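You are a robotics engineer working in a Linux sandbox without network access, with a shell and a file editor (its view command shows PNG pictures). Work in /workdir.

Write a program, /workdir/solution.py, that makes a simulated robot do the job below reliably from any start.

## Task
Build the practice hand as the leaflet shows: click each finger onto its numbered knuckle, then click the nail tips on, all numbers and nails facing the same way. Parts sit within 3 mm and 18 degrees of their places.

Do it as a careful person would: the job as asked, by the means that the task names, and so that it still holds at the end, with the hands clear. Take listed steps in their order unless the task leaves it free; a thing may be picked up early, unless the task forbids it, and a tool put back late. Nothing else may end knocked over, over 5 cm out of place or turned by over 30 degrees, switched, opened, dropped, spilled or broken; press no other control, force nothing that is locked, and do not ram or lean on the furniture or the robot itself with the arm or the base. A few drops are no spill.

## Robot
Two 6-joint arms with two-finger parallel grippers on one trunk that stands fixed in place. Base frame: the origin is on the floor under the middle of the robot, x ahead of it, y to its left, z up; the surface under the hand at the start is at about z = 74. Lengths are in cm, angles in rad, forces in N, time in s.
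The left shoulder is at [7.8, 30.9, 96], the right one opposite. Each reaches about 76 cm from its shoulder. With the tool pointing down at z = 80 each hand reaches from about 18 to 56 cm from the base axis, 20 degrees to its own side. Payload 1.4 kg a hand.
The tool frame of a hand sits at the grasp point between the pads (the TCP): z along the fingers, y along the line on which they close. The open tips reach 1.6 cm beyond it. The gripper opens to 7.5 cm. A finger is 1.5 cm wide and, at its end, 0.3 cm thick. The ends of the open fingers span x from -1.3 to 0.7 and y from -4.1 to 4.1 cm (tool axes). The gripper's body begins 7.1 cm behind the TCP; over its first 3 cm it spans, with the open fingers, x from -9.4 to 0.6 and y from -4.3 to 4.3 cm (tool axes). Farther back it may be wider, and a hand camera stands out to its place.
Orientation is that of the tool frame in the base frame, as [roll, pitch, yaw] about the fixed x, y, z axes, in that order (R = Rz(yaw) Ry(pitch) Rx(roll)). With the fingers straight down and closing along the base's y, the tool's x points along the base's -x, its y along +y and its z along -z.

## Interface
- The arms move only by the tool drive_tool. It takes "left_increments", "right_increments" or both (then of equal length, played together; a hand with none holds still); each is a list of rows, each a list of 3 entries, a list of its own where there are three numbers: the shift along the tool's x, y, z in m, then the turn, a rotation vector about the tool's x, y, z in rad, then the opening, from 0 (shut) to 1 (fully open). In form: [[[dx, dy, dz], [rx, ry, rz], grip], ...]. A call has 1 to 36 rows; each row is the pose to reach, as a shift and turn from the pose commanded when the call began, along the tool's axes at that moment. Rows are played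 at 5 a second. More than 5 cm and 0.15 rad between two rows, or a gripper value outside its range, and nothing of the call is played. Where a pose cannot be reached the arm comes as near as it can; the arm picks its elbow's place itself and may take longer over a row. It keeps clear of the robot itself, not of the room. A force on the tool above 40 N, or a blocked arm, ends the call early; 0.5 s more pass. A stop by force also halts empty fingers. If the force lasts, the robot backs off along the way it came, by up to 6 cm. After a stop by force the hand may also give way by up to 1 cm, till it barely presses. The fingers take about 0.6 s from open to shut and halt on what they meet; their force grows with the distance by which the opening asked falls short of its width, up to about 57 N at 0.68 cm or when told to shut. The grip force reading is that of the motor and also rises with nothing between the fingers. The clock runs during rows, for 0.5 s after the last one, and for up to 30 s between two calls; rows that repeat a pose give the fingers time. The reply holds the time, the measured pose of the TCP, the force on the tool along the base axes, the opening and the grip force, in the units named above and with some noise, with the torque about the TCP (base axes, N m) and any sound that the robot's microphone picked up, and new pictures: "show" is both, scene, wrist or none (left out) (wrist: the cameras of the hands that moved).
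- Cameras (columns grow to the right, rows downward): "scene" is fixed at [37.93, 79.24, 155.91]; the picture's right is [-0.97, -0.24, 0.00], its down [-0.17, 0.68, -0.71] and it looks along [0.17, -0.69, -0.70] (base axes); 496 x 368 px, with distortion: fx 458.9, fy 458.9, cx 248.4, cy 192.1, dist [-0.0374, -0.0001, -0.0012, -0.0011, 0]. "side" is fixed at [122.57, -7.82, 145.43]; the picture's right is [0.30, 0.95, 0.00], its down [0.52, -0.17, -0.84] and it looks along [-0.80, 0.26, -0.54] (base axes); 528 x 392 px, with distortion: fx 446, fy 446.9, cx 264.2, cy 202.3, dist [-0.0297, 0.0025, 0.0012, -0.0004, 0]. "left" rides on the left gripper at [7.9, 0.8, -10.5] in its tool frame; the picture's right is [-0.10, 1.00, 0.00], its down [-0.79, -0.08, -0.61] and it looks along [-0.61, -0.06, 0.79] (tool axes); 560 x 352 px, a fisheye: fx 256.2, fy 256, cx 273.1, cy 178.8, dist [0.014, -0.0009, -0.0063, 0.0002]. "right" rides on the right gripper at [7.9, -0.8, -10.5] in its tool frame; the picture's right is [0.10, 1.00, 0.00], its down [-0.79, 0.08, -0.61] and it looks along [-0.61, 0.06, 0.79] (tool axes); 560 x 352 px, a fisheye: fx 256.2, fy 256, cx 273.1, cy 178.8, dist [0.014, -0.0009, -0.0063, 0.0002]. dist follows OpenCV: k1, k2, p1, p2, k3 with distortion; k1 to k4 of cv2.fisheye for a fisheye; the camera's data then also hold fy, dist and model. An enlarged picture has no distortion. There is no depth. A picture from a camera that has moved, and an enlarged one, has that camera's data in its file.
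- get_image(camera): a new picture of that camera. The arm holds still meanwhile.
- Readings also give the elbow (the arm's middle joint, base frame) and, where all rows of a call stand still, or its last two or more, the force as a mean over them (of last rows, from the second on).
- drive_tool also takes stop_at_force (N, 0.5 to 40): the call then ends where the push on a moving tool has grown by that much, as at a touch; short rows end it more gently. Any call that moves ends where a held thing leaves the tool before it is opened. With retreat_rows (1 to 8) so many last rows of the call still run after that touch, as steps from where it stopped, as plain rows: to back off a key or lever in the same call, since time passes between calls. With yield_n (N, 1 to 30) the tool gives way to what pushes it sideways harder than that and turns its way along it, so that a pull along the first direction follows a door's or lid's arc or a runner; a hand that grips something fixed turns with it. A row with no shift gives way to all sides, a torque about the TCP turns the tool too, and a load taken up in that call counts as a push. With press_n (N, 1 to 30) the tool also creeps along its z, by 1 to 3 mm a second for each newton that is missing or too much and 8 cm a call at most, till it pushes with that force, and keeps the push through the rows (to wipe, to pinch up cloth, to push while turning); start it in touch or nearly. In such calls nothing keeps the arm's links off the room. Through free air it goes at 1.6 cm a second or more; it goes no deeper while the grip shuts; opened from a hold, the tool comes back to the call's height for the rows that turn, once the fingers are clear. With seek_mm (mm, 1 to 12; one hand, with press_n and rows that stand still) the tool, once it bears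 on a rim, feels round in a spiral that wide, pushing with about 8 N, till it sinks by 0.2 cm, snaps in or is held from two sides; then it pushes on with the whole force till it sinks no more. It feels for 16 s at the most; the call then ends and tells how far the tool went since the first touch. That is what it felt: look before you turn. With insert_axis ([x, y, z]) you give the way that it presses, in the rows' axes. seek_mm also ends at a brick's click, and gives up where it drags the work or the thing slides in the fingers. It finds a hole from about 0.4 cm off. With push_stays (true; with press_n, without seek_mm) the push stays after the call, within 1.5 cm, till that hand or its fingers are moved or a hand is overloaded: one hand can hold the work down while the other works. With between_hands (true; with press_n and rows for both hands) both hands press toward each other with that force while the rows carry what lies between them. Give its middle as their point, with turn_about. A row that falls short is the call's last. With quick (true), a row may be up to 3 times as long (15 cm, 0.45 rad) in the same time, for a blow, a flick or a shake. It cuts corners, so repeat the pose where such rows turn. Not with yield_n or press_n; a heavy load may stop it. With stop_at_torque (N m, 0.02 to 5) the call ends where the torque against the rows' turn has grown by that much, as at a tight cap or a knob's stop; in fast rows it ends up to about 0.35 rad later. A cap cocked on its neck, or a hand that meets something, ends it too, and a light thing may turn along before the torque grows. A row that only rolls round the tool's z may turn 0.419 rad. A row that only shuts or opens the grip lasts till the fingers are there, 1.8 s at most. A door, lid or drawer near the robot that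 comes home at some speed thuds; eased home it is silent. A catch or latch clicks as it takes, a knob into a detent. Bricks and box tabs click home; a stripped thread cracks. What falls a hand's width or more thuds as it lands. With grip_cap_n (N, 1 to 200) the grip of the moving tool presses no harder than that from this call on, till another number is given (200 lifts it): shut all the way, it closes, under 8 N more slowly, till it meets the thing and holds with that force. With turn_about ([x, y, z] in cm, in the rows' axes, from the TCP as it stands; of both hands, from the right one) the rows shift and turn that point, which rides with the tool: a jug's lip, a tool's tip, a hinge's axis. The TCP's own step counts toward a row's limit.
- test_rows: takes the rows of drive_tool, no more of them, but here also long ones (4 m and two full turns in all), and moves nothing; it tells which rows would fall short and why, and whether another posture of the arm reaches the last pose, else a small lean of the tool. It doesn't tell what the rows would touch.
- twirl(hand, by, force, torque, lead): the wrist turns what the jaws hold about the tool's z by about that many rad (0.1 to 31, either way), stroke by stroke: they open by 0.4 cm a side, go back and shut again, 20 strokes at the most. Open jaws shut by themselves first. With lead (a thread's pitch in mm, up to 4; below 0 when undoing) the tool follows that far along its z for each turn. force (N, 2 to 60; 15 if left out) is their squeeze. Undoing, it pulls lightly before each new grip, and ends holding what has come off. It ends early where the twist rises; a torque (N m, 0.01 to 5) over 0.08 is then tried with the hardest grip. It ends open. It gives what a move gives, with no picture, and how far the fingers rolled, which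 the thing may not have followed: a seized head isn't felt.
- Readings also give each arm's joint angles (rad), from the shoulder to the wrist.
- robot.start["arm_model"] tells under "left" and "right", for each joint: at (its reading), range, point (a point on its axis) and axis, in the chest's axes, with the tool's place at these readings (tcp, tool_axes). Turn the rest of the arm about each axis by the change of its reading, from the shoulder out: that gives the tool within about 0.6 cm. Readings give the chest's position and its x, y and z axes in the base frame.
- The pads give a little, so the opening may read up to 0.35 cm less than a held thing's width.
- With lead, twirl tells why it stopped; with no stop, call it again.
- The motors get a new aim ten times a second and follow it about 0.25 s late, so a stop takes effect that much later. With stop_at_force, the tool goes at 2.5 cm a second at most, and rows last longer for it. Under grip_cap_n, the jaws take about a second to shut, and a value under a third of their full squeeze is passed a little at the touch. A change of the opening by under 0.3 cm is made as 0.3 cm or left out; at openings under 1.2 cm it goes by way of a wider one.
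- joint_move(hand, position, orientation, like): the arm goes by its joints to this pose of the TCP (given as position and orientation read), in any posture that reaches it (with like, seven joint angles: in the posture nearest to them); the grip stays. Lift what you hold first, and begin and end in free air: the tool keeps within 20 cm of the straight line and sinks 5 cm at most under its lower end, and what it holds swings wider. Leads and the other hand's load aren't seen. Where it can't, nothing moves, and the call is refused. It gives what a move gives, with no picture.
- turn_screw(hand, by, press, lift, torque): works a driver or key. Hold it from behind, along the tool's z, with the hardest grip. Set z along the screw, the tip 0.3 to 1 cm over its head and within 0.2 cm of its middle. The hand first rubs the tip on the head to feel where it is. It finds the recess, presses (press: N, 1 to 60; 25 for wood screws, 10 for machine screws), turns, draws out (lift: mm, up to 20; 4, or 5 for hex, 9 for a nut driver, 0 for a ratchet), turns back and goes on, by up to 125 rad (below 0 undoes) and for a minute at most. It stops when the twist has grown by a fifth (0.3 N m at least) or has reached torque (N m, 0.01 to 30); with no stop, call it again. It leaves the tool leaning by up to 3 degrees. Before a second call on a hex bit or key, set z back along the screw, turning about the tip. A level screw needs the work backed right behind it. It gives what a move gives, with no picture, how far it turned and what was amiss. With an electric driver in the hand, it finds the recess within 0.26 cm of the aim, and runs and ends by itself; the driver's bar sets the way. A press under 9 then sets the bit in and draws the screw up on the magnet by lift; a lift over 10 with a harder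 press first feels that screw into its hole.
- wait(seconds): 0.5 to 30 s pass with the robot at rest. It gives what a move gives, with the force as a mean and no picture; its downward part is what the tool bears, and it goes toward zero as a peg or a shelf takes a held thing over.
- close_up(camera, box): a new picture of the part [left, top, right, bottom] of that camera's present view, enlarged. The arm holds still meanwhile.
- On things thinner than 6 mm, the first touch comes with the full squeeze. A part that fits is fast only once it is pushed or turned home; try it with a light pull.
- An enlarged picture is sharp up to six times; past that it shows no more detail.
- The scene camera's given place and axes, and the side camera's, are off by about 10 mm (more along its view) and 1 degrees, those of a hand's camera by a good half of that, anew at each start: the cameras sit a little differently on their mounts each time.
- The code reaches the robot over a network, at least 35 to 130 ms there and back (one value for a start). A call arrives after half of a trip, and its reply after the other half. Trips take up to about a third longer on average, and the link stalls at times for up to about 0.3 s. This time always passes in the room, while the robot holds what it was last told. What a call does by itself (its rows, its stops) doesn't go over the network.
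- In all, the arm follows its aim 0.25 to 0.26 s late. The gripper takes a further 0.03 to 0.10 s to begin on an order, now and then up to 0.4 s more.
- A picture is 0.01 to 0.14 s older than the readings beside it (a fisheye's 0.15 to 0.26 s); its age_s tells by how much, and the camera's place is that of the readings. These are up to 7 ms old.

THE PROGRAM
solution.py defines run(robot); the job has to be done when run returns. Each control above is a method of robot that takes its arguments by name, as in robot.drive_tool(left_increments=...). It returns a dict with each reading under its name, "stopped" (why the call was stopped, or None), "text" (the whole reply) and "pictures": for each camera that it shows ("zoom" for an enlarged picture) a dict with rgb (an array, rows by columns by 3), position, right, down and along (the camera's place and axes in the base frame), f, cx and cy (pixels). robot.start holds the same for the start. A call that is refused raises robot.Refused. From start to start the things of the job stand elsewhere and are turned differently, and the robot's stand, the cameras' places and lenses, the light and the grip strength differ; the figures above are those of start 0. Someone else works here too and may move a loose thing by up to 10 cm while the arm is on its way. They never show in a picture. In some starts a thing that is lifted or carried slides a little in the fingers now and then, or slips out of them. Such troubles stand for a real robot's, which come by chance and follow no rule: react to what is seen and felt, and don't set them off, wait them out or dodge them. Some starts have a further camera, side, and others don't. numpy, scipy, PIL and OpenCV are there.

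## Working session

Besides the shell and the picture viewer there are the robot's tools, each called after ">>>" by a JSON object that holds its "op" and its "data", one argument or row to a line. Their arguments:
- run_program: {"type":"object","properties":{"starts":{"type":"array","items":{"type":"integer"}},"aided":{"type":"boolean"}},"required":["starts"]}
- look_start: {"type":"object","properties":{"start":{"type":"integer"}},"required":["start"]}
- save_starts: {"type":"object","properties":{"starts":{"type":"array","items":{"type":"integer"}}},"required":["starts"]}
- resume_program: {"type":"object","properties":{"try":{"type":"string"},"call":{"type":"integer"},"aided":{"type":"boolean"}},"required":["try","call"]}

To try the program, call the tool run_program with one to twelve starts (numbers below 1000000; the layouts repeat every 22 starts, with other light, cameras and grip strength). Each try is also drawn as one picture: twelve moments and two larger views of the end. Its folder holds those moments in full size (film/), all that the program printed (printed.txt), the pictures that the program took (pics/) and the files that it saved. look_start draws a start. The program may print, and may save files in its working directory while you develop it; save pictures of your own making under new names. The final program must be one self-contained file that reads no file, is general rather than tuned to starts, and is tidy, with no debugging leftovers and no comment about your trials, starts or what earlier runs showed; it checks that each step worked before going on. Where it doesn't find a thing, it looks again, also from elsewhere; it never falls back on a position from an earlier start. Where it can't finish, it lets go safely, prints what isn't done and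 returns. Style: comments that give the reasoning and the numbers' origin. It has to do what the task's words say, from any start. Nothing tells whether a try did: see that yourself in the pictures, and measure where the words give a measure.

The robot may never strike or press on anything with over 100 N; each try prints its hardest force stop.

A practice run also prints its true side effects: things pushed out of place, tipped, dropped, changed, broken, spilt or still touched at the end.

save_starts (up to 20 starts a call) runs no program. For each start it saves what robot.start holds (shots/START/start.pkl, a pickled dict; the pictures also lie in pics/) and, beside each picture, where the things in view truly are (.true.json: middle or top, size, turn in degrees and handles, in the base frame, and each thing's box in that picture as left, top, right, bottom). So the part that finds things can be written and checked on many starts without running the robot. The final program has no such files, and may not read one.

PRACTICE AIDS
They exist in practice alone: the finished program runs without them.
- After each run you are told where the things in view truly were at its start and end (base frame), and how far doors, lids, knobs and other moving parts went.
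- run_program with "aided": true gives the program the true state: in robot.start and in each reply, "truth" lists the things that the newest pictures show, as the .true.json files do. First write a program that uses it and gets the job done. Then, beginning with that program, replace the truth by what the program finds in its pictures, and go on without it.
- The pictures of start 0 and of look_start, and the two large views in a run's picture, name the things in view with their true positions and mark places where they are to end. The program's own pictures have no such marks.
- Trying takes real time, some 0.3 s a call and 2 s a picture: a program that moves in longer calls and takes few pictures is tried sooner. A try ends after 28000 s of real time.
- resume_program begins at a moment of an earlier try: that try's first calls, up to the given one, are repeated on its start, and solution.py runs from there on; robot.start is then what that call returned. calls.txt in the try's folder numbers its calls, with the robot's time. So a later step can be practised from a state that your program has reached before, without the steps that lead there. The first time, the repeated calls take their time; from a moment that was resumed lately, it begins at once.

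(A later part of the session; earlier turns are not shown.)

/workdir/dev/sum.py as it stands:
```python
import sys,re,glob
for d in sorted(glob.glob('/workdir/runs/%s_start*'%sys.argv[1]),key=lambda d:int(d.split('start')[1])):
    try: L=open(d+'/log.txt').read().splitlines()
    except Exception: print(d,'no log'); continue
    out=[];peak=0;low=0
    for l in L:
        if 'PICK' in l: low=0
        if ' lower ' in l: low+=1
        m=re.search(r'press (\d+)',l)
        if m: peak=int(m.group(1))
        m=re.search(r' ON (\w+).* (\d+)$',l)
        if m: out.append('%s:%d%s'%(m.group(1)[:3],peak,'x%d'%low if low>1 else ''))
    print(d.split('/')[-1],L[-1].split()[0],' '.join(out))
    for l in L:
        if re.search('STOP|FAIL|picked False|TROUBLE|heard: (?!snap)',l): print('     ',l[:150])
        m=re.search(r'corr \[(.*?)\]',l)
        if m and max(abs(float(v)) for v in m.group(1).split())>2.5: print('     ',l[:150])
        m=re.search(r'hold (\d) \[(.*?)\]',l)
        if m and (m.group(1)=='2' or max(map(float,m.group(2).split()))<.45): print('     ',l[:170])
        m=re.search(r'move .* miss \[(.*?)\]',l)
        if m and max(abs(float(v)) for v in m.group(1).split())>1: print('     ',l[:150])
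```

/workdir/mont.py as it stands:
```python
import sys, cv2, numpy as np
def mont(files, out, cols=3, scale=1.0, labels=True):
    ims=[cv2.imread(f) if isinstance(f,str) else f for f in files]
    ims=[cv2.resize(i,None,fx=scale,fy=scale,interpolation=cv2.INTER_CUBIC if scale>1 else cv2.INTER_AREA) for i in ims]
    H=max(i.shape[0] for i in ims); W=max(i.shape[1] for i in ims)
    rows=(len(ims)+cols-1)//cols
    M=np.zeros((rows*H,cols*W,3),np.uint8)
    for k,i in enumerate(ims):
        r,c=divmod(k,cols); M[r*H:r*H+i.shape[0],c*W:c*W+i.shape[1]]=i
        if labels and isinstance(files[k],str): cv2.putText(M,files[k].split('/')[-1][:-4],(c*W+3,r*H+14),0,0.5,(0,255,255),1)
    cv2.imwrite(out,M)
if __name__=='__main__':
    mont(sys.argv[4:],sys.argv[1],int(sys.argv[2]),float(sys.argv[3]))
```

>>> {"op": "run_program", "data": {
  "starts": [104,105,120,121,122,123,126,127,132,137,139,140]
}}

```text
start 104: the program ran to its end; ended at 456 s after 260 calls; force stops 0; side effects: none; picture: runs/028_start104/film.png
truly, at the start (base frame, cm): practice hand stand middle [51.8, 19.2, 82.5], turned -89.0 degrees; practice thumb middle [45.0, 38.8, 78.4], turned -89.0 degrees; red nail tip middle [51.6, -3.6, 78.0], turned -89.0 degrees; practice index finger middle [45.1, 31.8, 79.1], turned -89.0 degrees; blue nail tip middle [45.7, 6.8, 78.0], turned -89.0 degrees; practice middle finger middle [50.5, 42.4, 79.6], turned -89.0 degrees; yellow nail tip middle [46.0, -7.2, 78.0], turned -89.0 degrees; practice ring finger middle [44.8, 45.8, 79.3], turned -89.0 degrees; green nail tip middle [45.9, -0.2, 78.0], turned -89.0 degrees; practice little finger middle [50.7, 35.4, 78.6], turned -89.0 degrees; purple nail tip middle [51.4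, 3.4, 78.0], turned -89.0 degrees; nail peg block middle [48.7, -0.1, 75.8], turned -89.0 degrees; scrap tray middle [48.5, -22.5, 75.2], turned -90.0 degrees; practice hand board middle [56.7, 20.1, 74.4], turned -89.0 degrees; finger peg block middle [47.8, 38.9, 76.0], turned -89.0 degrees
truly, at the end (base frame, cm): practice hand stand middle [51.8, 19.2, 82.5], turned -89.0 degrees; practice thumb middle [51.9, 13.5, 86.4], turned -88.0 degrees; red nail tip middle [51.9, 13.5, 89.7], turned -87.0 degrees; practice index finger middle [51.8, 16.7, 91.6], turned -89.0 degrees; blue nail tip middle [51.8, 16.7, 95.6], turned -90.0 degrees; practice middle finger middle [51.8, 18.8, 92.5], turned -89.0 degrees; yellow nail tip middle [51.8, 18.9, 97.0], turned -90.0 degrees; practice ring finger middle [51.7, 21.0, 92.0], turned -92.0 degrees; green nail tip middle [51.7, 21.0, 96.2], turned -89.0 degrees; practice little finger middle [51.7, 23.1, 90.4], turned -86.0 degrees; purple nail tip middle [51.6, 23.2, 93.9], turned -91.0 degrees; finger peg block middle [47.8, 38.9, 76.0], turned -89.0 degrees; scrap tray middle [48.5, -22.5, 75.2], turned -90.0 degrees

start 105: the program ran to its end; ended at 483 s after 274 calls; force stops 0; side effects: none; picture: runs/028_start105/film.png
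truly, at the start (base frame, cm): practice hand stand middle [51.3, 3.5, 82.5], turned -90.0 degrees; practice thumb middle [45.0, 23.3, 78.4], turned -90.0 degrees; red nail tip middle [50.4, -19.2, 78.0], turned -90.0 degrees; practice index finger middle [45.0, 16.3, 79.1], turned -90.0 degrees; blue nail tip middle [44.9, -8.7, 78.0], turned -90.0 degrees; practice middle finger middle [50.6, 26.8, 79.6], turned -90.0 degrees; yellow nail tip middle [44.8, -22.7, 78.0], turned -90.0 degrees; practice ring finger middle [45.1, 30.3, 79.3], turned -90.0 degrees; green nail tip middle [44.8, -15.7, 78.0], turned -90.0 degrees; practice little finger middle [50.6, 19.8, 78.6], turned -90.0 degrees; purple nail tip middle [50.5, -12.2, 78.0], turned -90.0 degrees; nail peg block middle [47.7, -15.7, 75.8], turned -90.0 degrees; scrap tray middle [48.5, -37.5, 75.2], turned -90.0 degrees; finger peg block middle [47.8, 23.3, 76.0], turned -90.0 degrees; practice hand board middle [56.3, 4.3, 74.4], turned -90.0 degrees
truly, at the end (base frame, cm): practice hand stand middle [51.3, 3.6, 82.5], turned -90.0 degrees; practice thumb middle [51.3, -2.1, 86.4], turned -94.0 degrees; red nail tip middle [51.2, -2.1, 89.7], turned -92.0 degrees; practice index finger middle [51.3, 1.1, 91.6], turned -90.0 degrees; blue nail tip middle [51.2, 1.0, 95.6], turned -87.0 degrees; practice middle finger middle [51.3, 3.2, 92.5], turned -91.0 degrees; yellow nail tip middle [51.2, 3.2, 97.0], turned -90.0 degrees; practice ring finger middle [51.3, 5.4, 92.0], turned -91.0 degrees; green nail tip middle [51.2, 5.4, 96.2], turned -92.0 degrees; practice little finger middle [51.3, 7.5, 90.4], turned -89.0 degrees; purple nail tip middle [51.2, 7.5, 93.9], turned -90.0 degrees;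 scrap tray middle [48.5, -37.5, 75.2], turned -90.0 degrees; finger peg block middle [47.7, 23.2, 76.0], turned -90.0 degrees

start 120: the program ran to its end; ended at 498 s after 288 calls; force stops 0; side effects: none; picture: runs/028_start120/film.png
truly, at the start (base frame, cm): practice hand stand middle [51.4, 18.8, 82.5], turned -87.0 degrees; practice thumb middle [44.2, 38.3, 78.4], turned -87.0 degrees; red nail tip middle [51.7, -3.9, 78.0], turned -87.0 degrees; practice index finger middle [44.5, 31.3, 79.1], turned -87.0 degrees; blue nail tip middle [45.6, 6.3, 78.0], turned -87.0 degrees; practice middle finger middle [49.6, 42.0, 79.6], turned -87.0 degrees; yellow nail tip middle [46.3, -7.7, 78.0], turned -87.0 degrees; practice ring finger middle [43.9, 45.3, 79.3], turned -87.0 degrees; green nail tip middle [45.9, -0.7, 78.0], turned -87.0 degrees; practice little finger middle [50.0, 35.0, 78.6], turned -87.0 degrees; purple nail tip middle [51.4, 3.1, 78.0], turned -87.0 degrees; scrap tray middle [48.5, -22.5, 75.2], turned -90.0 degrees; nail peg block middle [48.8, -0.5, 75.8], turned -87.0 degrees; finger peg block middle [47.0, 38.4, 76.0], turned -87.0 degrees
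truly, at the end (base frame, cm): practice hand stand middle [51.4, 18.8, 82.5], turned -87.0 degrees; practice thumb middle [51.7, 13.2, 86.4], turned -87.0 degrees; red nail tip middle [51.6, 13.2, 89.7], turned -88.0 degrees; practice index finger middle [51.5, 16.3, 91.6], turned -84.0 degrees; blue nail tip middle [51.5, 16.3, 95.6], turned -87.0 degrees; practice middle finger middle [51.4, 18.5, 92.5], turned -87.0 degrees; yellow nail tip middle [51.4, 18.5, 97.0], turned -88.0 degrees; practice ring finger middle [51.3, 20.6, 92.0], turned -88.0 degrees; green nail tip middle [51.3, 20.6, 96.2], turned -86.0 degrees; practice little finger middle [51.2, 22.7, 90.4], turned -86.0 degrees; purple nail tip middle [51.2, 22.7, 93.9], turned -87.0 degrees; finger peg block middle [46.8, 38.4, 76.0], turned -88.0 degrees; scrap tray middle [48.5, -22.5, 75.2], turned -90.0 degrees

start 121: the program ran to its end; ended at 517 s after 293 calls; force stops 0; side effects: none; picture: runs/028_start121/film.png
truly, at the start (base frame, cm): practice hand stand middle [52.0, 16.4, 82.5], turned -91.0 degrees; practice thumb middle [46.1, 36.3, 78.4], turned -91.0 degrees; red nail tip middle [50.8, -6.3, 78.0], turned -91.0 degrees; practice index finger middle [46.0, 29.3, 79.1], turned -91.0 degrees; blue nail tip middle [45.4, 4.3, 78.0], turned -91.0 degrees; practice middle finger middle [51.8, 39.7, 79.6], turned -91.0 degrees; yellow nail tip middle [45.2, -9.7, 78.0], turned -91.0 degrees; practice ring finger middle [46.3, 43.3, 79.3], turned -91.0 degrees; green nail tip middle [45.3, -2.7, 78.0], turned -91.0 degrees; practice little finger middle [51.7, 32.7, 78.6], turned -91.0 degrees; purple nail tip middle [51.0, 0.7, 78.0], turned -91.0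 degrees; nail peg block middle [48.2, -2.8, 75.8], turned -91.0 degrees; finger peg block middle [48.9, 36.2, 76.0], turned -91.0 degrees; scrap tray middle [48.5, -27.5, 75.2], turned -90.0 degrees
truly, at the end (base frame, cm): practice hand stand middle [52.1, 16.4, 82.5], turned -91.0 degrees; practice thumb middle [51.9, 10.8, 86.4], turned -91.0 degrees; red nail tip middle [51.9, 10.7, 89.7], turned -90.0 degrees; practice index finger middle [52.0, 13.9, 91.6], turned -91.0 degrees; blue nail tip middle [52.0, 13.9, 95.6], turned -91.0 degrees; practice middle finger middle [52.1, 16.0, 92.5], turned -90.0 degrees; yellow nail tip middle [52.0, 16.1, 97.0], turned -91.0 degrees; practice ring finger middle [52.1, 18.2, 92.0], turned -92.0 degrees; green nail tip middle [52.1, 18.2, 96.2], turned -91.0 degrees; practice little finger middle [52.1, 20.3, 90.4], turned -90.0 degrees; purple nail tip middle [52.1, 20.3, 93.9], turned -93.0 degrees; finger peg block middle [48.8, 36.2, 76.0], turned -91.0 degrees; scrap tray middle [48.5, -27.5, 75.2], turned -90.0 degrees

start 122: the program ran to its end; ended at 469 s after 269 calls; force stops 0; side effects: none; picture: runs/028_start122/film.png
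truly, at the start (base frame, cm): practice hand stand middle [47.3, 8.2, 82.5], turned -89.0 degrees; practice thumb middle [40.8, 27.9, 78.4], turned -89.0 degrees; red nail tip middle [46.7, -14.6, 78.0], turned -89.0 degrees; practice index finger middle [40.9, 20.9, 79.1], turned -89.0 degrees; blue nail tip middle [41.0, -4.1, 78.0], turned -89.0 degrees; practice middle finger middle [46.4, 31.4, 79.6], turned -89.0 degrees; yellow nail tip middle [41.1, -18.1, 78.0], turned -89.0 degrees; practice ring finger middle [40.7, 34.9, 79.3], turned -89.0 degrees; green nail tip middle [41.1, -11.1, 78.0], turned -89.0 degrees; practice little finger middle [46.4, 24.4, 78.6], turned -89.0 degrees; purple nail tip middle [46.7, -7.6, 78.0], turned -89.0 degrees; nail peg block middle [43.9, -11.1, 75.8], turned -89.0 degrees; finger peg block middle [43.6, 27.9, 76.0], turned -89.0 degrees; scrap tray middle [43.5, -32.5, 75.2], turned -90.0 degrees; practice hand board middle [52.3, 9.0, 74.4], turned -89.0 degrees
truly, at the end (base frame, cm): practice hand stand middle [47.3, 8.2, 82.5], turned -90.0 degrees; practice thumb middle [47.3, 2.6, 86.4], turned -90.0 degrees; red nail tip middle [47.3, 2.6, 89.7], turned -89.0 degrees; practice index finger middle [47.3, 5.7, 91.6], turned -86.0 degrees; blue nail tip middle [47.3, 5.7, 95.6], turned -90.0 degrees; practice middle finger middle [47.3, 7.9, 92.5], turned -90.0 degrees; yellow nail tip middle [47.3, 7.9, 97.0], turned -89.0 degrees; practice ring finger middle [47.3, 10.0, 92.0], turned -90.0 degrees; green nail tip middle [47.3, 10.0, 96.2], turned -89.0 degrees; practice little finger middle [47.3, 12.1, 90.4], turned -88.0 degrees; purple nail tip middle [47.2, 12.1, 93.9], turned -89.0 degrees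; finger peg block middle [43.5, 27.8, 76.0], turned -89.0 degrees; scrap tray middle [43.5, -32.5, 75.2], turned -90.0 degrees

start 123: the program ran to its end; ended at 489 s after 286 calls; force stops 0; side effects: none; picture: runs/028_start123/film.png
truly, at the start (base frame, cm): practice hand stand middle [51.7, 17.2, 82.5], turned -89.0 degrees; practice thumb middle [45.2, 36.9, 78.4], turned -89.0 degrees; red nail tip middle [51.2, -5.6, 78.0], turned -89.0 degrees; practice index finger middle [45.3, 29.9, 79.1], turned -89.0 degrees; blue nail tip middle [45.5, 4.9, 78.0], turned -89.0 degrees; practice middle finger middle [50.8, 40.4, 79.6], turned -89.0 degrees; yellow nail tip middle [45.6, -9.1, 78.0], turned -89.0 degrees; practice ring finger middle [45.2, 43.9, 79.3], turned -89.0 degrees; green nail tip middle [45.6, -2.1, 78.0], turned -89.0 degrees; practice little finger middle [50.9, 33.4, 78.6], turned -89.0 degrees; purple nail tip middle [51.1, 1.4, 78.0], turned -89.0 degrees; finger peg block middle [48.0, 36.9, 76.0], turned -89.0 degrees; scrap tray middle [48.5, -22.5, 75.2], turned -90.0 degrees
truly, at the end (base frame, cm): practice hand stand middle [51.8, 17.2, 82.5], turned -89.0 degrees; practice thumb middle [51.8, 11.5, 86.4], turned -89.0 degrees; red nail tip middle [51.8, 11.5, 89.7], turned -90.0 degrees; practice index finger middle [51.8, 14.7, 91.6], turned -89.0 degrees; blue nail tip middle [51.7, 14.7, 95.6], turned -89.0 degrees; practice middle finger middle [51.8, 16.8, 92.5], turned -89.0 degrees; yellow nail tip middle [51.8, 16.9, 97.0], turned -90.0 degrees; practice ring finger middle [51.7, 19.0, 92.0], turned -90.0 degrees; green nail tip middle [51.8, 19.0, 96.2], turned -89.0 degrees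; practice little finger middle [51.7, 21.1, 90.4], turned -88.0 degrees; purple nail tip middle [51.7, 21.1, 93.9], turned -90.0 degrees; finger peg block middle [48.0, 36.9, 76.0], turned -90.0 degrees; scrap tray middle [48.5, -22.5, 75.2], turned -90.0 degrees

start 126: the program ran to its end; ended at 510 s after 293 calls; force stops 0; side effects: none; picture: runs/028_start126/film.png
truly, at the start (base frame, cm): practice hand stand middle [51.8, 19.2, 82.5], turned -89.0 degrees; practice thumb middle [45.0, 38.8, 78.4], turned -89.0 degrees; red nail tip middle [51.6, -3.6, 78.0], turned -89.0 degrees; practice index finger middle [45.1, 31.8, 79.1], turned -89.0 degrees; blue nail tip middle [45.7, 6.8, 78.0], turned -89.0 degrees; practice middle finger middle [50.5, 42.4, 79.6], turned -89.0 degrees; yellow nail tip middle [46.0, -7.2, 78.0], turned -89.0 degrees; practice ring finger middle [44.8, 45.8, 79.3], turned -89.0 degrees; green nail tip middle [45.9, -0.2, 78.0], turned -89.0 degrees; practice little finger middle [50.7, 35.4, 78.6], turned -89.0 degrees; purple nail tip middle [51.4, 3.4, 78.0], turned -89.0 degrees; nail peg block middle [48.7, -0.1, 75.8], turned -89.0 degrees; finger peg block middle [47.8, 38.9, 76.0], turned -89.0 degrees; scrap tray middle [48.5, -22.5, 75.2], turned -90.0 degrees
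truly, at the end (base frame, cm): practice hand stand middle [51.8, 19.2, 82.5], turned -89.0 degrees; practice thumb middle [51.9, 13.6, 86.4], turned -88.0 degrees; red nail tip middle [51.9, 13.5, 89.7], turned -88.0 degrees; practice index finger middle [51.8, 16.7, 91.6], turned -85.0 degrees; blue nail tip middle [51.8, 16.7, 95.6], turned -89.0 degrees; practice middle finger middle [51.8, 18.8, 92.5], turned -89.0 degrees; yellow nail tip middle [51.8, 18.9, 97.0], turned -89.0 degrees; practice ring finger middle [51.7, 21.0, 92.0], turned -90.0 degrees; green nail tip middle [51.7, 21.0, 96.2], turned -89.0 degrees; practice little finger middle [51.7, 23.1, 90.4], turned -88.0 degrees; purple nail tip middle [51.6, 23.1, 93.9], turned -90.0 degrees; finger peg block middle [47.7, 38.8, 76.0], turned -89.0 degrees; scrap tray middle [48.5, -22.5, 75.2], turned -90.0 degrees

start 127: the program ran to its end; ended at 497 s after 285 calls; force stops 0; side effects: none; picture: runs/028_start127/film.png
truly, at the start (base frame, cm): practice hand stand middle [51.3, 3.5, 82.5], turned -90.0 degrees; practice thumb middle [45.0, 23.3, 78.4], turned -90.0 degrees; red nail tip middle [50.4, -19.2, 78.0], turned -90.0 degrees; practice index finger middle [45.0, 16.3, 79.1], turned -90.0 degrees; blue nail tip middle [44.9, -8.7, 78.0], turned -90.0 degrees; practice middle finger middle [50.6, 26.8, 79.6], turned -90.0 degrees; yellow nail tip middle [44.8, -22.7, 78.0], turned -90.0 degrees; practice ring finger middle [45.1, 30.3, 79.3], turned -90.0 degrees; green nail tip middle [44.8, -15.7, 78.0], turned -90.0 degrees; practice little finger middle [50.6, 19.8, 78.6], turned -90.0 degrees; purple nail tip middle [50.5, -12.2, 78.0], turned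 -90.0 degrees; nail peg block middle [47.7, -15.7, 75.8], turned -90.0 degrees; scrap tray middle [48.5, -37.5, 75.2], turned -90.0 degrees; finger peg block middle [47.8, 23.3, 76.0], turned -90.0 degrees
truly, at the end (base frame, cm): practice hand stand middle [51.3, 3.6, 82.5], turned -90.0 degrees; practice thumb middle [51.3, -2.1, 86.4], turned -91.0 degrees; red nail tip middle [51.2, -2.1, 89.7], turned -89.0 degrees; practice index finger middle [51.3, 1.0, 91.6], turned -91.0 degrees; blue nail tip middle [51.2, 1.0, 95.6], turned -90.0 degrees; practice middle finger middle [51.3, 3.2, 92.5], turned -91.0 degrees; yellow nail tip middle [51.2, 3.2, 97.0], turned -90.0 degrees; practice ring finger middle [51.3, 5.3, 92.0], turned -91.0 degrees; green nail tip middle [51.3, 5.4, 96.2], turned -90.0 degrees; practice little finger middle [51.3, 7.4, 90.4], turned -88.0 degrees; purple nail tip middle [51.3, 7.5, 93.9], turned -90.0 degrees; scrap tray middle [48.5, -37.5, 75.2], turned -90.0 degrees; finger peg block middle [47.7, 23.2, 76.0], turned -90.0 degrees

start 132: the program ran to its end; ended at 469 s after 259 calls; force stops 0; side effects: none; picture: runs/028_start132/film.png
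truly, at the start (base frame, cm): practice hand stand middle [51.9, 6.1, 82.5], turned -89.0 degrees; practice thumb middle [45.2, 25.7, 78.4], turned -89.0 degrees; red nail tip middle [51.7, -16.7, 78.0], turned -89.0 degrees; practice index finger middle [45.3, 18.7, 79.1], turned -89.0 degrees; blue nail tip middle [45.8, -6.3, 78.0], turned -89.0 degrees; practice middle finger middle [50.7, 29.3, 79.6], turned -89.0 degrees; yellow nail tip middle [46.1, -20.3, 78.0], turned -89.0 degrees; practice ring finger middle [45.0, 32.7, 79.3], turned -89.0 degrees; green nail tip middle [46.0, -13.3, 78.0], turned -89.0 degrees; practice little finger middle [50.8, 22.3, 78.6], turned -89.0 degrees; purple nail tip middle [51.5, -9.7, 78.0], turned -89.0 degrees; nail peg block middle [48.8, -13.2, 75.8], turned -89.0 degrees; scrap tray middle [48.5, -32.5, 75.2], turned -90.0 degrees; finger peg block middle [48.0, 25.8, 76.0], turned -89.0 degrees
truly, at the end (base frame, cm): practice hand stand middle [51.9, 6.1, 82.5], turned -89.0 degrees; practice thumb middle [52.1, 0.4, 86.4], turned -88.0 degrees; red nail tip middle [52.0, 0.4, 89.7], turned -89.0 degrees; practice index finger middle [52.0, 3.6, 91.6], turned -87.0 degrees; blue nail tip middle [51.9, 3.6, 95.6], turned -88.0 degrees; practice middle finger middle [51.9, 5.7, 92.5], turned -89.0 degrees; yellow nail tip middle [51.9, 5.8, 97.0], turned -89.0 degrees; practice ring finger middle [51.9, 7.9, 92.0], turned -90.0 degrees; green nail tip middle [51.9, 7.9, 96.2], turned -89.0 degrees; practice little finger middle [51.8, 10.0, 90.4], turned -87.0 degrees; purple nail tip middle [51.8, 10.0, 93.9], turned -88.0 degrees; scrap tray middle [48.5, -32.5, 75.2], turned -90.0 degrees; finger peg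 block middle [47.9, 25.8, 76.0], turned -89.0 degrees

start 137: the program ran to its end; ended at 346 s after 221 calls; force stops 0; side effects: none; picture: runs/028_start137/film.png
truly, at the start (base frame, cm): practice hand stand middle [56.1, 27.3, 82.5], turned -93.0 degrees; practice thumb middle [50.8, 47.3, 78.4], turned -93.0 degrees; red nail tip middle [54.3, 4.6, 78.0], turned -93.0 degrees; practice index finger middle [50.4, 40.3, 79.1], turned -93.0 degrees; blue nail tip middle [49.2, 15.3, 78.0], turned -93.0 degrees; practice middle finger middle [56.5, 50.5, 79.6], turned -93.0 degrees; yellow nail tip middle [48.5, 1.3, 78.0], turned -93.0 degrees; practice ring finger middle [51.1, 54.3, 79.3], turned -93.0 degrees; green nail tip middle [48.9, 8.3, 78.0], turned -93.0 degrees; practice little finger middle [56.2, 43.5, 78.6], turned -93.0 degrees; purple nail tip middle [54.6, 11.6, 78.0], turned -93.0 degrees; nail peg block middle [51.7, 8.2, 75.8], turned -93.0 degrees; practice hand board middle [61.1, 27.8, 74.4], turned -93.0 degrees; scrap tray middle [53.5, -17.5, 75.2], turned -90.0 degrees; finger peg block middle [53.5, 47.1, 76.0], turned -93.0 degrees
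truly, at the end (base frame, cm): practice hand stand middle [56.1, 27.2, 82.5], turned -92.0 degrees; practice thumb middle [55.9, 21.6, 86.4], turned -92.0 degrees; red nail tip middle [55.9, 21.6, 89.7], turned -92.0 degrees; practice index finger middle [56.0, 24.7, 91.6], turned -93.0 degrees; blue nail tip middle [56.0, 24.8, 95.6], turned -93.0 degrees; practice middle finger middle [56.1, 26.9, 92.5], turned -90.0 degrees; yellow nail tip middle [48.4, 1.3, 78.0], turned -93.0 degrees; practice ring finger middle [56.2, 29.0, 92.0], turned -90.0 degrees; green nail tip middle [48.8, 8.3, 78.0], turned -93.0 degrees; practice little finger middle [56.3, 31.1, 90.4], turned -88.0 degrees; purple nail tip middle [54.5, 11.5, 78.0], turned -93.0 degrees; finger peg block middle [53.5, 47.1, 76.0], turned -93.0 degrees
Stopped: the blue nail tip is not seen in its place
Not put on: blue nail tip, purple nail tip, yellow nail tip, green nail tip

start 139: the program ran to its end; ended at 459 s after 261 calls; force stops 0; side effects: none; picture: runs/028_start139/film.png
truly, at the start (base frame, cm): practice hand stand middle [51.7, 22.0, 82.5], turned -88.0 degrees; practice thumb middle [44.8, 41.5, 78.4], turned -88.0 degrees; red nail tip middle [51.6, -0.8, 78.0], turned -88.0 degrees; practice index finger middle [45.0, 34.5, 79.1], turned -88.0 degrees; blue nail tip middle [45.7, 9.6, 78.0], turned -88.0 degrees; practice middle finger middle [50.3, 45.2, 79.6], turned -88.0 degrees; yellow nail tip middle [46.1, -4.4, 78.0], turned -88.0 degrees; practice ring finger middle [44.6, 48.5, 79.3], turned -88.0 degrees; green nail tip middle [45.9, 2.6, 78.0], turned -88.0 degrees; practice little finger middle [50.5, 38.2, 78.6], turned -88.0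 degrees; purple nail tip middle [51.4, 6.2, 78.0], turned -88.0 degrees; nail peg block middle [48.7, 2.6, 75.8], turned -88.0 degrees; scrap tray middle [48.5, -17.5, 75.2], turned -90.0 degrees; finger peg block middle [47.6, 41.6, 76.0], turned -88.0 degrees
truly, at the end (base frame, cm): practice hand stand middle [51.7, 22.0, 82.5], turned -88.0 degrees; practice thumb middle [51.9, 16.3, 86.4], turned -88.0 degrees; red nail tip middle [51.8, 16.3, 89.7], turned -91.0 degrees; practice index finger middle [51.8, 19.5, 91.6], turned -86.0 degrees; blue nail tip middle [51.7, 19.5, 95.6], turned -88.0 degrees; practice middle finger middle [51.7, 21.6, 92.5], turned -91.0 degrees; yellow nail tip middle [51.7, 21.7, 97.0], turned -88.0 degrees; practice ring finger middle [51.6, 23.8, 92.0], turned -90.0 degrees; green nail tip middle [51.7, 23.7, 96.2], turned -88.0 degrees; practice little finger middle [51.6, 25.9, 90.4], turned -83.0 degrees; purple nail tip middle [51.5, 25.9, 94.0], turned -89.0 degrees; finger peg block middle [47.4, 41.5, 76.0], turned -89.0 degrees

start 140: the program ran to its end; ended at 478 s after 277 calls; force stops 0; side effects: none; picture: runs/028_start140/film.png
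truly, at the start (base frame, cm): practice hand stand middle [52.0, 2.7, 82.5], turned -88.0 degrees; practice thumb middle [45.1, 22.2, 78.4], turned -88.0 degrees; red nail tip middle [52.0, -20.1, 78.0], turned -88.0 degrees; practice index finger middle [45.3, 15.3, 79.1], turned -88.0 degrees; blue nail tip middle [46.1, -9.7, 78.0], turned -88.0 degrees; practice middle finger middle [50.6, 25.9, 79.6], turned -88.0 degrees; yellow nail tip middle [46.5, -23.7, 78.0], turned -88.0 degrees; practice ring finger middle [44.9, 29.2, 79.3], turned -88.0 degrees; green nail tip middle [46.3, -16.7, 78.0], turned -88.0 degrees; practice little finger middle [50.8, 18.9, 78.6], turned -88.0 degrees; purple nail tip middle [51.8, -13.1, 78.0], turned -88.0 degrees; scrap tray middle [48.5, -37.5, 75.2], turned -90.0 degrees; nail peg block middle [49.1, -16.6, 75.8], turned -88.0 degrees; finger peg block middle [47.9, 22.3, 76.0], turned -88.0 degrees
truly, at the end (base frame, cm): practice hand stand middle [52.1, 2.7, 82.5], turned -88.0 degrees; practice thumb middle [52.2, -3.0, 86.4], turned -88.0 degrees; red nail tip middle [52.2, -3.0, 89.7], turned -88.0 degrees; practice index finger middle [52.1, 0.2, 91.6], turned -88.0 degrees; blue nail tip middle [52.1, 0.2, 95.6], turned -87.0 degrees; practice middle finger middle [52.1, 2.3, 92.5], turned -89.0 degrees; yellow nail tip middle [52.1, 2.3, 97.0], turned -89.0 degrees; practice ring finger middle [52.0, 4.5, 92.0], turned -89.0 degrees; green nail tip middle [52.0, 4.5, 96.2], turned -85.0 degrees; practice little finger middle [51.9, 6.6, 90.4], turned -87.0 degrees; purple nail tip middle [51.9, 6.6, 93.9], turned -88.0 degrees; scrap tray middle [48.5, -37.5, 75.2], turned -90.0 degrees; finger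 peg block middle [47.8, 22.4, 76.0], turned -88.0 degrees
```

```bash
cd /workdir && python3 dev/sum.py 028; grep -h "SORT" runs/028_*/log.txt | awk '{print $4,$NF}' | tr '\n' ';'; echo; grep -h "shown" runs/028_*/log.txt | cut -c16- | sort | awk '{print}' | head -130 | paste - - - | cut -c1-200
```

```text
028_start104 456.2 thu:16 ind:16 lit:16 mid:16 rin:16 red:13 blu:22 pur:13 yel:13 gre:22
       325.6  506  19      hold 2 [0.17 0.52] [0.2  0.15 0.11] [-0.8 -0.2] loose [0.2  0.15 0.11] BASE [-2.77 -0.02  1.91] [-0.7  0.2 -0.6] purpl 1.6
       330.4  518  20      hold 2 [0.58 0.68] [-0.03 -0.01 -0.11] [-1.6  0.8] loose [-0.03 -0.01 -0.11] BASE [0.08 0.02 1.31] [-2.   0.9  0.6] purpl 1.6
028_start105 483.3 thu:22 ind:22 lit:16 mid:22 rin:16 red:13 blu:22 pur:16 yel:22 gre:27
       295.6  476  16      hold 2 [0.67 0.79] [-0.    0.01 -0.02] [-0.1  2.7] loose [-0.    0.01 -0.02] BASE [-3.01 -0.32  1.74] [-0.2  2.8  0.7] blue  1.58
028_start120 498.4 thu:22 ind:27 lit:22 mid:22 rin:16 red:13 blu:22 pur:16 yel:27 gre:27x2
       454.4  792  24      hold 2 [0.63 0.73] [-0.01  0.08  0.11] [-1.5  1.5] loose [-0.01  0.08  0.11] BASE [ 0.06 -0.02  1.49] [-1.4  0.6 -0.1] green 1.6
       462.6  809  24      hold 2 [0.69 0.73] [-0.03 -0.02  0.01] [-0.7  0.8] loose [-0.03 -0.02  0.01] BASE [0.74 0.18 1.9 ] [-1.   0.6  0.2] green 1.6
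028_start121 516.5 thu:22 ind:16 lit:16 mid:22 rin:22 red:22 blu:22 pur:22 yel:22 gre:22
028_start122 468.9 thu:22 ind:16 lit:22 mid:22 rin:16 red:16 blu:22 pur:16 yel:16 gre:22
028_start123 489.1 thu:16 ind:22 lit:22 mid:22 rin:16 red:22 blu:22 pur:22 yel:16 gre:13
028_start126 510.4 thu:16 ind:22 lit:22 mid:16 rin:16 red:16x2 blu:16 pur:13 yel:22 gre:22
       272.8  443  16      hold 2 [0.78 0.84] [0.13 0.   0.01] [0.5 0.9] loose [0.13 0.   0.01] BASE [0.3  0.52 2.05] [0.7 0.3 0. ] red n 1.51
       298.3  494  17 #175   move right 1 to [ 48.27  11.33 103.  ] miss [-0.29 -0.37 -1.79] [ 0.4  0.8 -0.9] sag [  0   0 -13   4   0   0]
       369.5  605  20      hold 2 [0.24 0.55] [0.09 0.16 0.05] [-1.1  0.8] loose [0.09 0.16 0.05] BASE [-2.71  0.29  1.79] [-1.2  1.1 -0.3] purpl 1.59
028_start127 496.7 thu:16 ind:22 lit:22 mid:27 rin:22 red:16 blu:22 pur:27 yel:27 gre:27
028_start132 468.6 thu:22 ind:22 lit:16 mid:22 rin:22 red:27 blu:22 pur:22 yel:22 gre:22
028_start137 346.2 thu:22 ind:22 lit:22 mid:16 rin:22 red:22 blu:22
       192.5  275  11 closed FAIL left 1.6 [ 0.   -0.05  0.41]
       205.3  298  12      hold 2 [0.37 0.61] [0.02 0.1  0.34] [ 0.5 -0.2] loose [0.02 0.1  0.34] BASE [-3.11  0.34  2.88] [ 0.3 -0.   0.1] ring  1.6
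       304.7  460  17      hold 2 [0.62 0.81] [ 0.07 -0.2  -0.05] [-1.4  1.8] loose [ 0.07 -0.2  -0.05] BASE [-2.92 -0.38  1.8 ] [-1.5  1.8 -1.7] blue  1.56
       340.1  534  18 shown FAIL blue nail tip [0.36 0.24 0.37 0.25 0.4  0.29]
028_start139 458.8 thu:22 ind:22 lit:27 mid:22 rin:16 red:27 blu:22 pur:22 yel:22 gre:27
028_start140 477.7 thu:22 ind:16 lit:22 mid:16 rin:22 red:16 blu:22 pur:22 yel:22 gre:16
SORTED 0.27;SORTED 0.86;SORTED 0.47;SORTED 0.76;SORTED 0.28;SORTED 0.89;SORTED 0.37;SORTED 0.92;SORTED 0.47;SORTED 0.87;SORTED 0.25;SORTED 0.96;SORTED 0.20;SORTED 0.87;SORTED 0.50;SORTED 0.78;SORTED 0.46;SORTED 0.85;SORTED 0.13;SORTED 0.83;SORTED 0.25;SORTED 0.91;SORTED 0.51;SORTED 0.80;
 shown FAIL blue nail tip [0.36 0.24 0.37 0.25 0.4  0.29]	 shown blue nail tip [0.58 0.35]	 shown blue nail tip [0.63 0.36]
 shown blue nail tip [0.63 0.43]	 shown blue nail tip [0.65 0.42]	 shown blue nail tip [0.73 0.46]
 shown blue nail tip [0.75 0.34]	 shown blue nail tip [0.75 0.41]	 shown blue nail tip [0.76 0.49]
 shown blue nail tip [0.77 0.47]	 shown blue nail tip [0.8  0.34]	 shown blue nail tip [0.8 0.5]
 shown green nail tip [0.45 0.42]	 shown green nail tip [0.56 0.4 ]	 shown green nail tip [0.6  0.44]
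 shown green nail tip [0.65 0.41]	 shown green nail tip [0.65 0.45]	 shown green nail tip [0.67 0.42]
 shown green nail tip [0.68 0.42]	 shown green nail tip [0.72 0.47]	 shown green nail tip [0.73 0.41]
 shown green nail tip [0.73 0.45]	 shown green nail tip [0.73 0.49]	 shown index finger [0.75 0.5 ]
 shown index finger [0.76 0.54]	 shown index finger [0.78 0.53]	 shown index finger [0.78 0.55]
 shown index finger [0.78 0.58]	 shown index finger [0.79 0.59]	 shown index finger [0.8  0.62]
 shown index finger [0.8  0.63]	 shown index finger [0.81 0.56]	 shown index finger [0.81 0.58]
 shown index finger [0.81 0.6 ]	 shown index finger [0.82 0.57]	 shown little finger [0.71 0.39]
 shown little finger [0.71 0.41]	 shown little finger [0.72 0.4 ]	 shown little finger [0.73 0.39]
 shown little finger [0.73 0.4 ]	 shown little finger [0.73 0.42]	 shown little finger [0.73 0.42]
 shown little finger [0.74 0.43]	 shown little finger [0.74 0.44]	 shown little finger [0.75 0.43]
 shown little finger [0.75 0.44]	 shown little finger [0.77 0.47]	 shown middle finger [0.75 0.49]
 shown middle finger [0.76 0.49]	 shown middle finger [0.76 0.51]	 shown middle finger [0.77 0.51]
 shown middle finger [0.77 0.52]	 shown middle finger [0.78 0.52]	 shown middle finger [0.78 0.52]
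 shown middle finger [0.78 0.52]	 shown middle finger [0.78 0.53]	 shown middle finger [0.8  0.53]
 shown middle finger [0.8  0.53]	 shown middle finger [0.81 0.54]	 shown purple nail tip [0.46 0.41]
 shown purple nail tip [0.51 0.38]	 shown purple nail tip [0.53 0.38]	 shown purple nail tip [0.58 0.36]
 shown purple nail tip [0.61 0.4 ]	 shown purple nail tip [0.65 0.43]	 shown purple nail tip [0.66 0.39]
 shown purple nail tip [0.67 0.42]	 shown purple nail tip [0.69 0.39]	 shown purple nail tip [0.71 0.4 ]
 shown purple nail tip [0.78 0.39]	 shown red nail tip [0.68 0.36]	 shown red nail tip [0.72 0.39]
 shown red nail tip [0.75 0.48]	 shown red nail tip [0.76 0.37]	 shown red nail tip [0.79 0.44]
 shown red nail tip [0.79 0.44]	 shown red nail tip [0.8  0.47]	 shown red nail tip [0.8  0.49]
 shown red nail tip [0.8  0.49]	 shown red nail tip [0.8 0.5]	 shown red nail tip [0.84 0.45]
 shown red nail tip [0.84 0.47]	 shown ring finger [0.72 0.49]	 shown ring finger [0.73 0.45]
 shown ring finger [0.73 0.46]	 shown ring finger [0.74 0.46]	 shown ring finger [0.74 0.48]
 shown ring finger [0.74 0.49]	 shown ring finger [0.75 0.5 ]	 shown ring finger [0.75 0.5 ]
 shown ring finger [0.76 0.45]	 shown ring finger [0.76 0.5 ]	 shown ring finger [0.77 0.47]
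 shown ring finger [0.79 0.53]	 shown thumb [0.74 0.38]	 shown thumb [0.76 0.37]
 shown thumb [0.77 0.36]	 shown thumb [0.78 0.35]	 shown thumb [0.78 0.35]
 shown thumb [0.79 0.37]	 shown thumb [0.79 0.39]	 shown thumb [0.8  0.36]
 shown thumb [0.8  0.37]	 shown thumb [0.8  0.39]	 shown thumb [0.81 0.36]
 shown thumb [0.85 0.37]	 shown yellow nail tip [0.54 0.39]	 shown yellow nail tip [0.56 0.4 ]
 shown yellow nail tip [0.6  0.37]	 shown yellow nail tip [0.64 0.39]	 shown yellow nail tip [0.66 0.41]
 shown yellow nail tip [0.67 0.44]	 shown yellow nail tip [0.71 0.36]	 shown yellow nail tip [0.71 0.41]
 shown yellow nail tip [0.73 0.42]	 shown yellow nail tip [0.73 0.43]	 shown yellow nail tip [0.79 0.43]
```

```bash
cd /workdir && tail -50 runs/028_start137/log.txt | cut -c1-200; ls runs/028_start137 | tail -20
```

```text
 261.6  382  16 #174  look 0 e q 0.71 corr [-0.03 -0.02  0.01] 
 261.6  383  16      hold 0 [0.82 0.85] [ 0.01 -0.03  0.03] [-0.1  0.1] loose [ 0.05 -0.05  0.02] BASE [ 0.03 -0.07  1.58] [ 0.   0.  -0.1] red n 1.52
 264.5  388  16    trim True 2 [ 0.03 -0.07  0.78] -> [ 0.13 -0.    0.56] [[-6.0, 6.0], [-32.0, 8.0], [-3.0, 22.0]]
 264.5  388  16 lined True [0. 0.] [0.13 0.   1.36]
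 266.0  392  16 #177    lower 1.26 base [-0.03  0.07  0.63] [-3.5, 0.6, 3.9]
 269.0  399  16 #178    press 6.0 base [0.01 0.08 0.63] [1.5, -0.9, 7.8]
 272.0  407  16 #179    press 9.0 base [0.   0.08 0.58] [-3.6, 0.6, 5.8]
 275.1  415  16 #180    press 13.0 base [0.01 0.04 0.49] [-2.4, 0.8, 6.6]
 277.5  420  16 #181    press 16.0 base [-0.01  0.05  0.49] [-0.1, -0.9, 3.2]
 280.7  428  16 #182 heard: snap
 280.7  428  16 #182    press 22.0 base [-0.01  0.04  0.08] [0.4, 0.1, 3.2]
 280.7  428  16 ON red nail tip 13
 287.0  435  16 #185   move left 2 to [51.49 21.05 93.68] miss [0.15 0.09 0.17] [-0.  -0.5 -0.2] sag [  1   9 -13   2   1   1]
 287.0  436  16 #186  look 0 e q 0.73 corr [-0.08 -0.16  0.  ] 
 287.0  436  16 shown red nail tip [0.76 0.37]
 287.0  436  16 PICK blue nail tip
 292.3  439  16 #187   move left 5 to [49.31 15.04 82.59] miss [-0.05 -0.14  0.01] [0.2 0.  0.2] sag [  1   9 -13   2   1   1]
 292.3  440  16 #188  look 2 w q 0.81 corr [0.03 0.34 0.06] 
 294.6  441  16 #189   move left 2 to [49.28 14.93 78.  ] miss [-0.13  0.21 -0.08] [ 0.   0.3 -0.4] sag [  1   9 -13   2   1   1]
 294.6  442  16 #190  look 2  q 0.77 corr [0.02 0.05 0.08] 
 296.0  443  16    trim True 1 [-0.11  0.26  0.  ] -> [0.03 0.02 0.03] [[-6.0, 6.0], [-32.0, 9.0], [-5.0, 22.0]]
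 298.4  448  16 #193  look 2  q 0.76 corr [-0.01 -0.03 -0.02] 
 298.4  448  16 closed True left 1.58 [-0.02 -0.09  0.02]
 300.9  452  16 #194   move left 1 to [49.21 14.86 80.02] miss [ 0.21 -0.03  0.07] [-0.3 -0.1  0.1] sag [  1   9 -11   2   1   1]
 304.7  457  17 #195   move left 5 to [53.32 24.42 97.32] miss [-0.2  -0.27  0.09] [0.3 0.1 0. ] sag [  1  10 -11   0   1   1]
 304.7  459  17 #196  look 0 w q 0.69 corr [0.19 0.14 0.  ] 
 304.7  460  17 #197  look 0 e q 0.70 corr [ 0.02 -0.04 -0.05] 
 304.7  460  17      hold 2 [0.62 0.81] [ 0.07 -0.2  -0.05] [-1.4  1.8] loose [ 0.07 -0.2  -0.05] BASE [-2.92 -0.38  1.8 ] [-1.5  1.8 -1.7] blue  1.56
 307.5  465  17 #198   move left 2 to [56.15 24.43 97.14] miss [0.01 0.32 0.36] [-0.6 -0.1 -0.1] sag [  1  13 -11   0   1   1]
 307.5  466  17 #199  look 0 e q 0.63 corr [-0.03 -0.22 -0.  ] 
 307.5  467  17      hold 0 [0.8  0.83] [ 0.01 -0.02 -0.01] [-0.1  0. ] loose [ 0.02 -0.07 -0.03] BASE [-0.01  0.08  1.94] [-0.1 -0.3 -0.1] blue  1.56
 314.9  481  17    trim True 6 [-0.01  0.08  1.14] -> [ 0.   -0.02  0.45] [[-6.0, 5.0], [-32.0, 7.0], [-3.0, 22.0]]
 314.9  481  17 lined True [ 0. -0.] [ 0.   -0.02  1.25]
 316.4  485  17 #206    lower 1.15 base [ 0.05 -0.15  0.64] [0.9, 0.4, 3.3]
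 319.4  492  17 #207    press 6.0 base [ 0.11 -0.13  0.48] [-0.1, 0.2, 4.3]
 322.4  499  17 #208    press 9.0 base [ 0.12 -0.14  0.38] [-0.7, 1.0, 5.5]
 325.5  507  17 #209    press 13.0 base [ 0.16 -0.13  0.33] [5.1, 1.4, 9.0]
 327.9  513  17 #210    press 16.0 base [ 0.13 -0.21  0.29] [-4.4, 0.2, 3.6]
 330.4  520  17 #211 heard: snap
 330.4  520  17 #211    press 22.0 base [ 0.1  -0.17 -0.08] [6.8, 0.8, 6.1]
 330.4  520  17 ON blue nail tip 17
 336.7  528  18 #214   move left 2 to [52.27 24.4  99.58] miss [-0.02 -0.05 -0.4 ] [ 0.2  0.3 -0.3] sag [  1  13 -14   2   1   1]
 336.7  529  18 #215  look 0 e q 0.67 corr [-0.03  0.03 -0.01] 
 338.4  530  18 #216   move left 1 to [50.25 24.36 99.18] miss [0.18 0.05 0.04] [-0.3 -0.1  0.1] sag [  1  13 -14   2   1   1]
 338.4  531  18 #217  look 0 we q 0.67 corr [-0.03 -0.02 -0.03] 
 340.1  532  18 #218   move left 1 to [48.39 24.4  99.2 ] miss [0.11 0.03 0.09] [-0.1 -0.1  0.1] sag [  1  13 -12   2   1   1]
 340.1  534  18 #219  look 0 we q 0.70 corr [-0.   -0.01  0.02] 
 340.1  534  18 shown FAIL blue nail tip [0.36 0.24 0.37 0.25 0.4  0.29]
 342.0  535  18 #220   move left 1 to [ 48.49  24.43 103.  ] miss [-0.07  0.01 -0.1 ] [ 0.3  0.2 -0.2] sag [  1  13 -12   0   1   1]
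 346.2  537  18 #221   move left 1 to [ 26.  48. 103.] miss [ 0.07 -0.26 -0.06] [0.4 0.2 0.1] sag [  1  13 -12  -1   1   0]
v138_hold.jpg
v147_look.jpg
v151_look.jpg
v153_look.jpg
v155_look.jpg
v164_look.jpg
v168_look.jpg
v171_look.jpg
v172_hold.jpg
v174_hold.jpg
v186_look.jpg
v188_look.jpg
v190_look.jpg
v193_look.jpg
v196_look.jpg
v197_hold.jpg
v199_hold.jpg
v215_look.jpg
v217_look.jpg
v219_look.jpg
```

```bash
cd /workdir && python3 mont.py pics/a.png 3 1 runs/028_start137/v196_look.jpg runs/028_start137/v197_hold.jpg runs/028_start137/v199_hold.jpg runs/028_start137/v215_look.jpg runs/028_start137/v217_look.jpg runs/028_start137/v219_look.jpg; cat dev/snaps.py; cat dev/t1.py
```

```text
import pickle,glob,sys,os
os.environ['OMP_NUM_THREADS']='1';os.environ['OPENBLAS_NUM_THREADS']='1'
for f in ('a_core','b_arm','c_job'): exec(open(f'/workdir/src/{f}.py').read())
cv2.setNumThreads(1)
np.set_printoptions(precision=2,suppress=True,linewidth=200)
def snaps(d):
    with open(d+'/snaps.pkl','rb') as f:
        while True:
            try: yield pickle.load(f)
            except EOFError: return
class Fake: start=pickle.load(open('/workdir/shots/0/start.pkl','rb'))
Arm.anchor=lambda s:None; Arm.calibrate=lambda s:np.eye(4)
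def restore(s):
    j=Job(Fake); j.belief.x=s['x'].copy(); j.belief.P=s['P'].copy(); a=j.arm=j.arms[s['side']]
    for k in ('q','aim','slack','mount','opening'): setattr(a,k,s[k])
    for p,(b,at) in zip(j.parts,s['parts']): p.body,p.at=b,at
    j.held=None if s['held'] is None else j.parts[s['held']]; j.hold=s['hold']; j.first_hold=s['first_hold']; j.found=set(s['found'])
    return j,Picture(dict(s['shot'],rgb=cv2.imdecode(s['shot']['png'],1)))
exec(open('/workdir/dev/snaps.py').read())
import time
for d in sorted(glob.glob('/workdir/runs/027_start10[45]')):
    n=0
    for s in snaps(d):
        j,pic=restore(s); t=time.time()
        if s['kind']=='recognise':
            print('rec',j.recognise(pic,s['args'][0]),j.belief.x[:10],end=' ')
            if s['args'][0]: j.arm.picture=lambda c=None:pic; print(j.sort_out(s['args'][0]),[bool((p.at==a[1]).all()) for p,a in zip(j.parts,s['parts'])].count(True),end='')
            print()
        elif s['held'] is not None and s['args'][2]==16 and n<3:
            n+=1; j.arm.picture=lambda c=None:pic; h=j.hold; print(bool(j.inspect()),offset(h,j.hold),j.foot(),time.time()-t)
```

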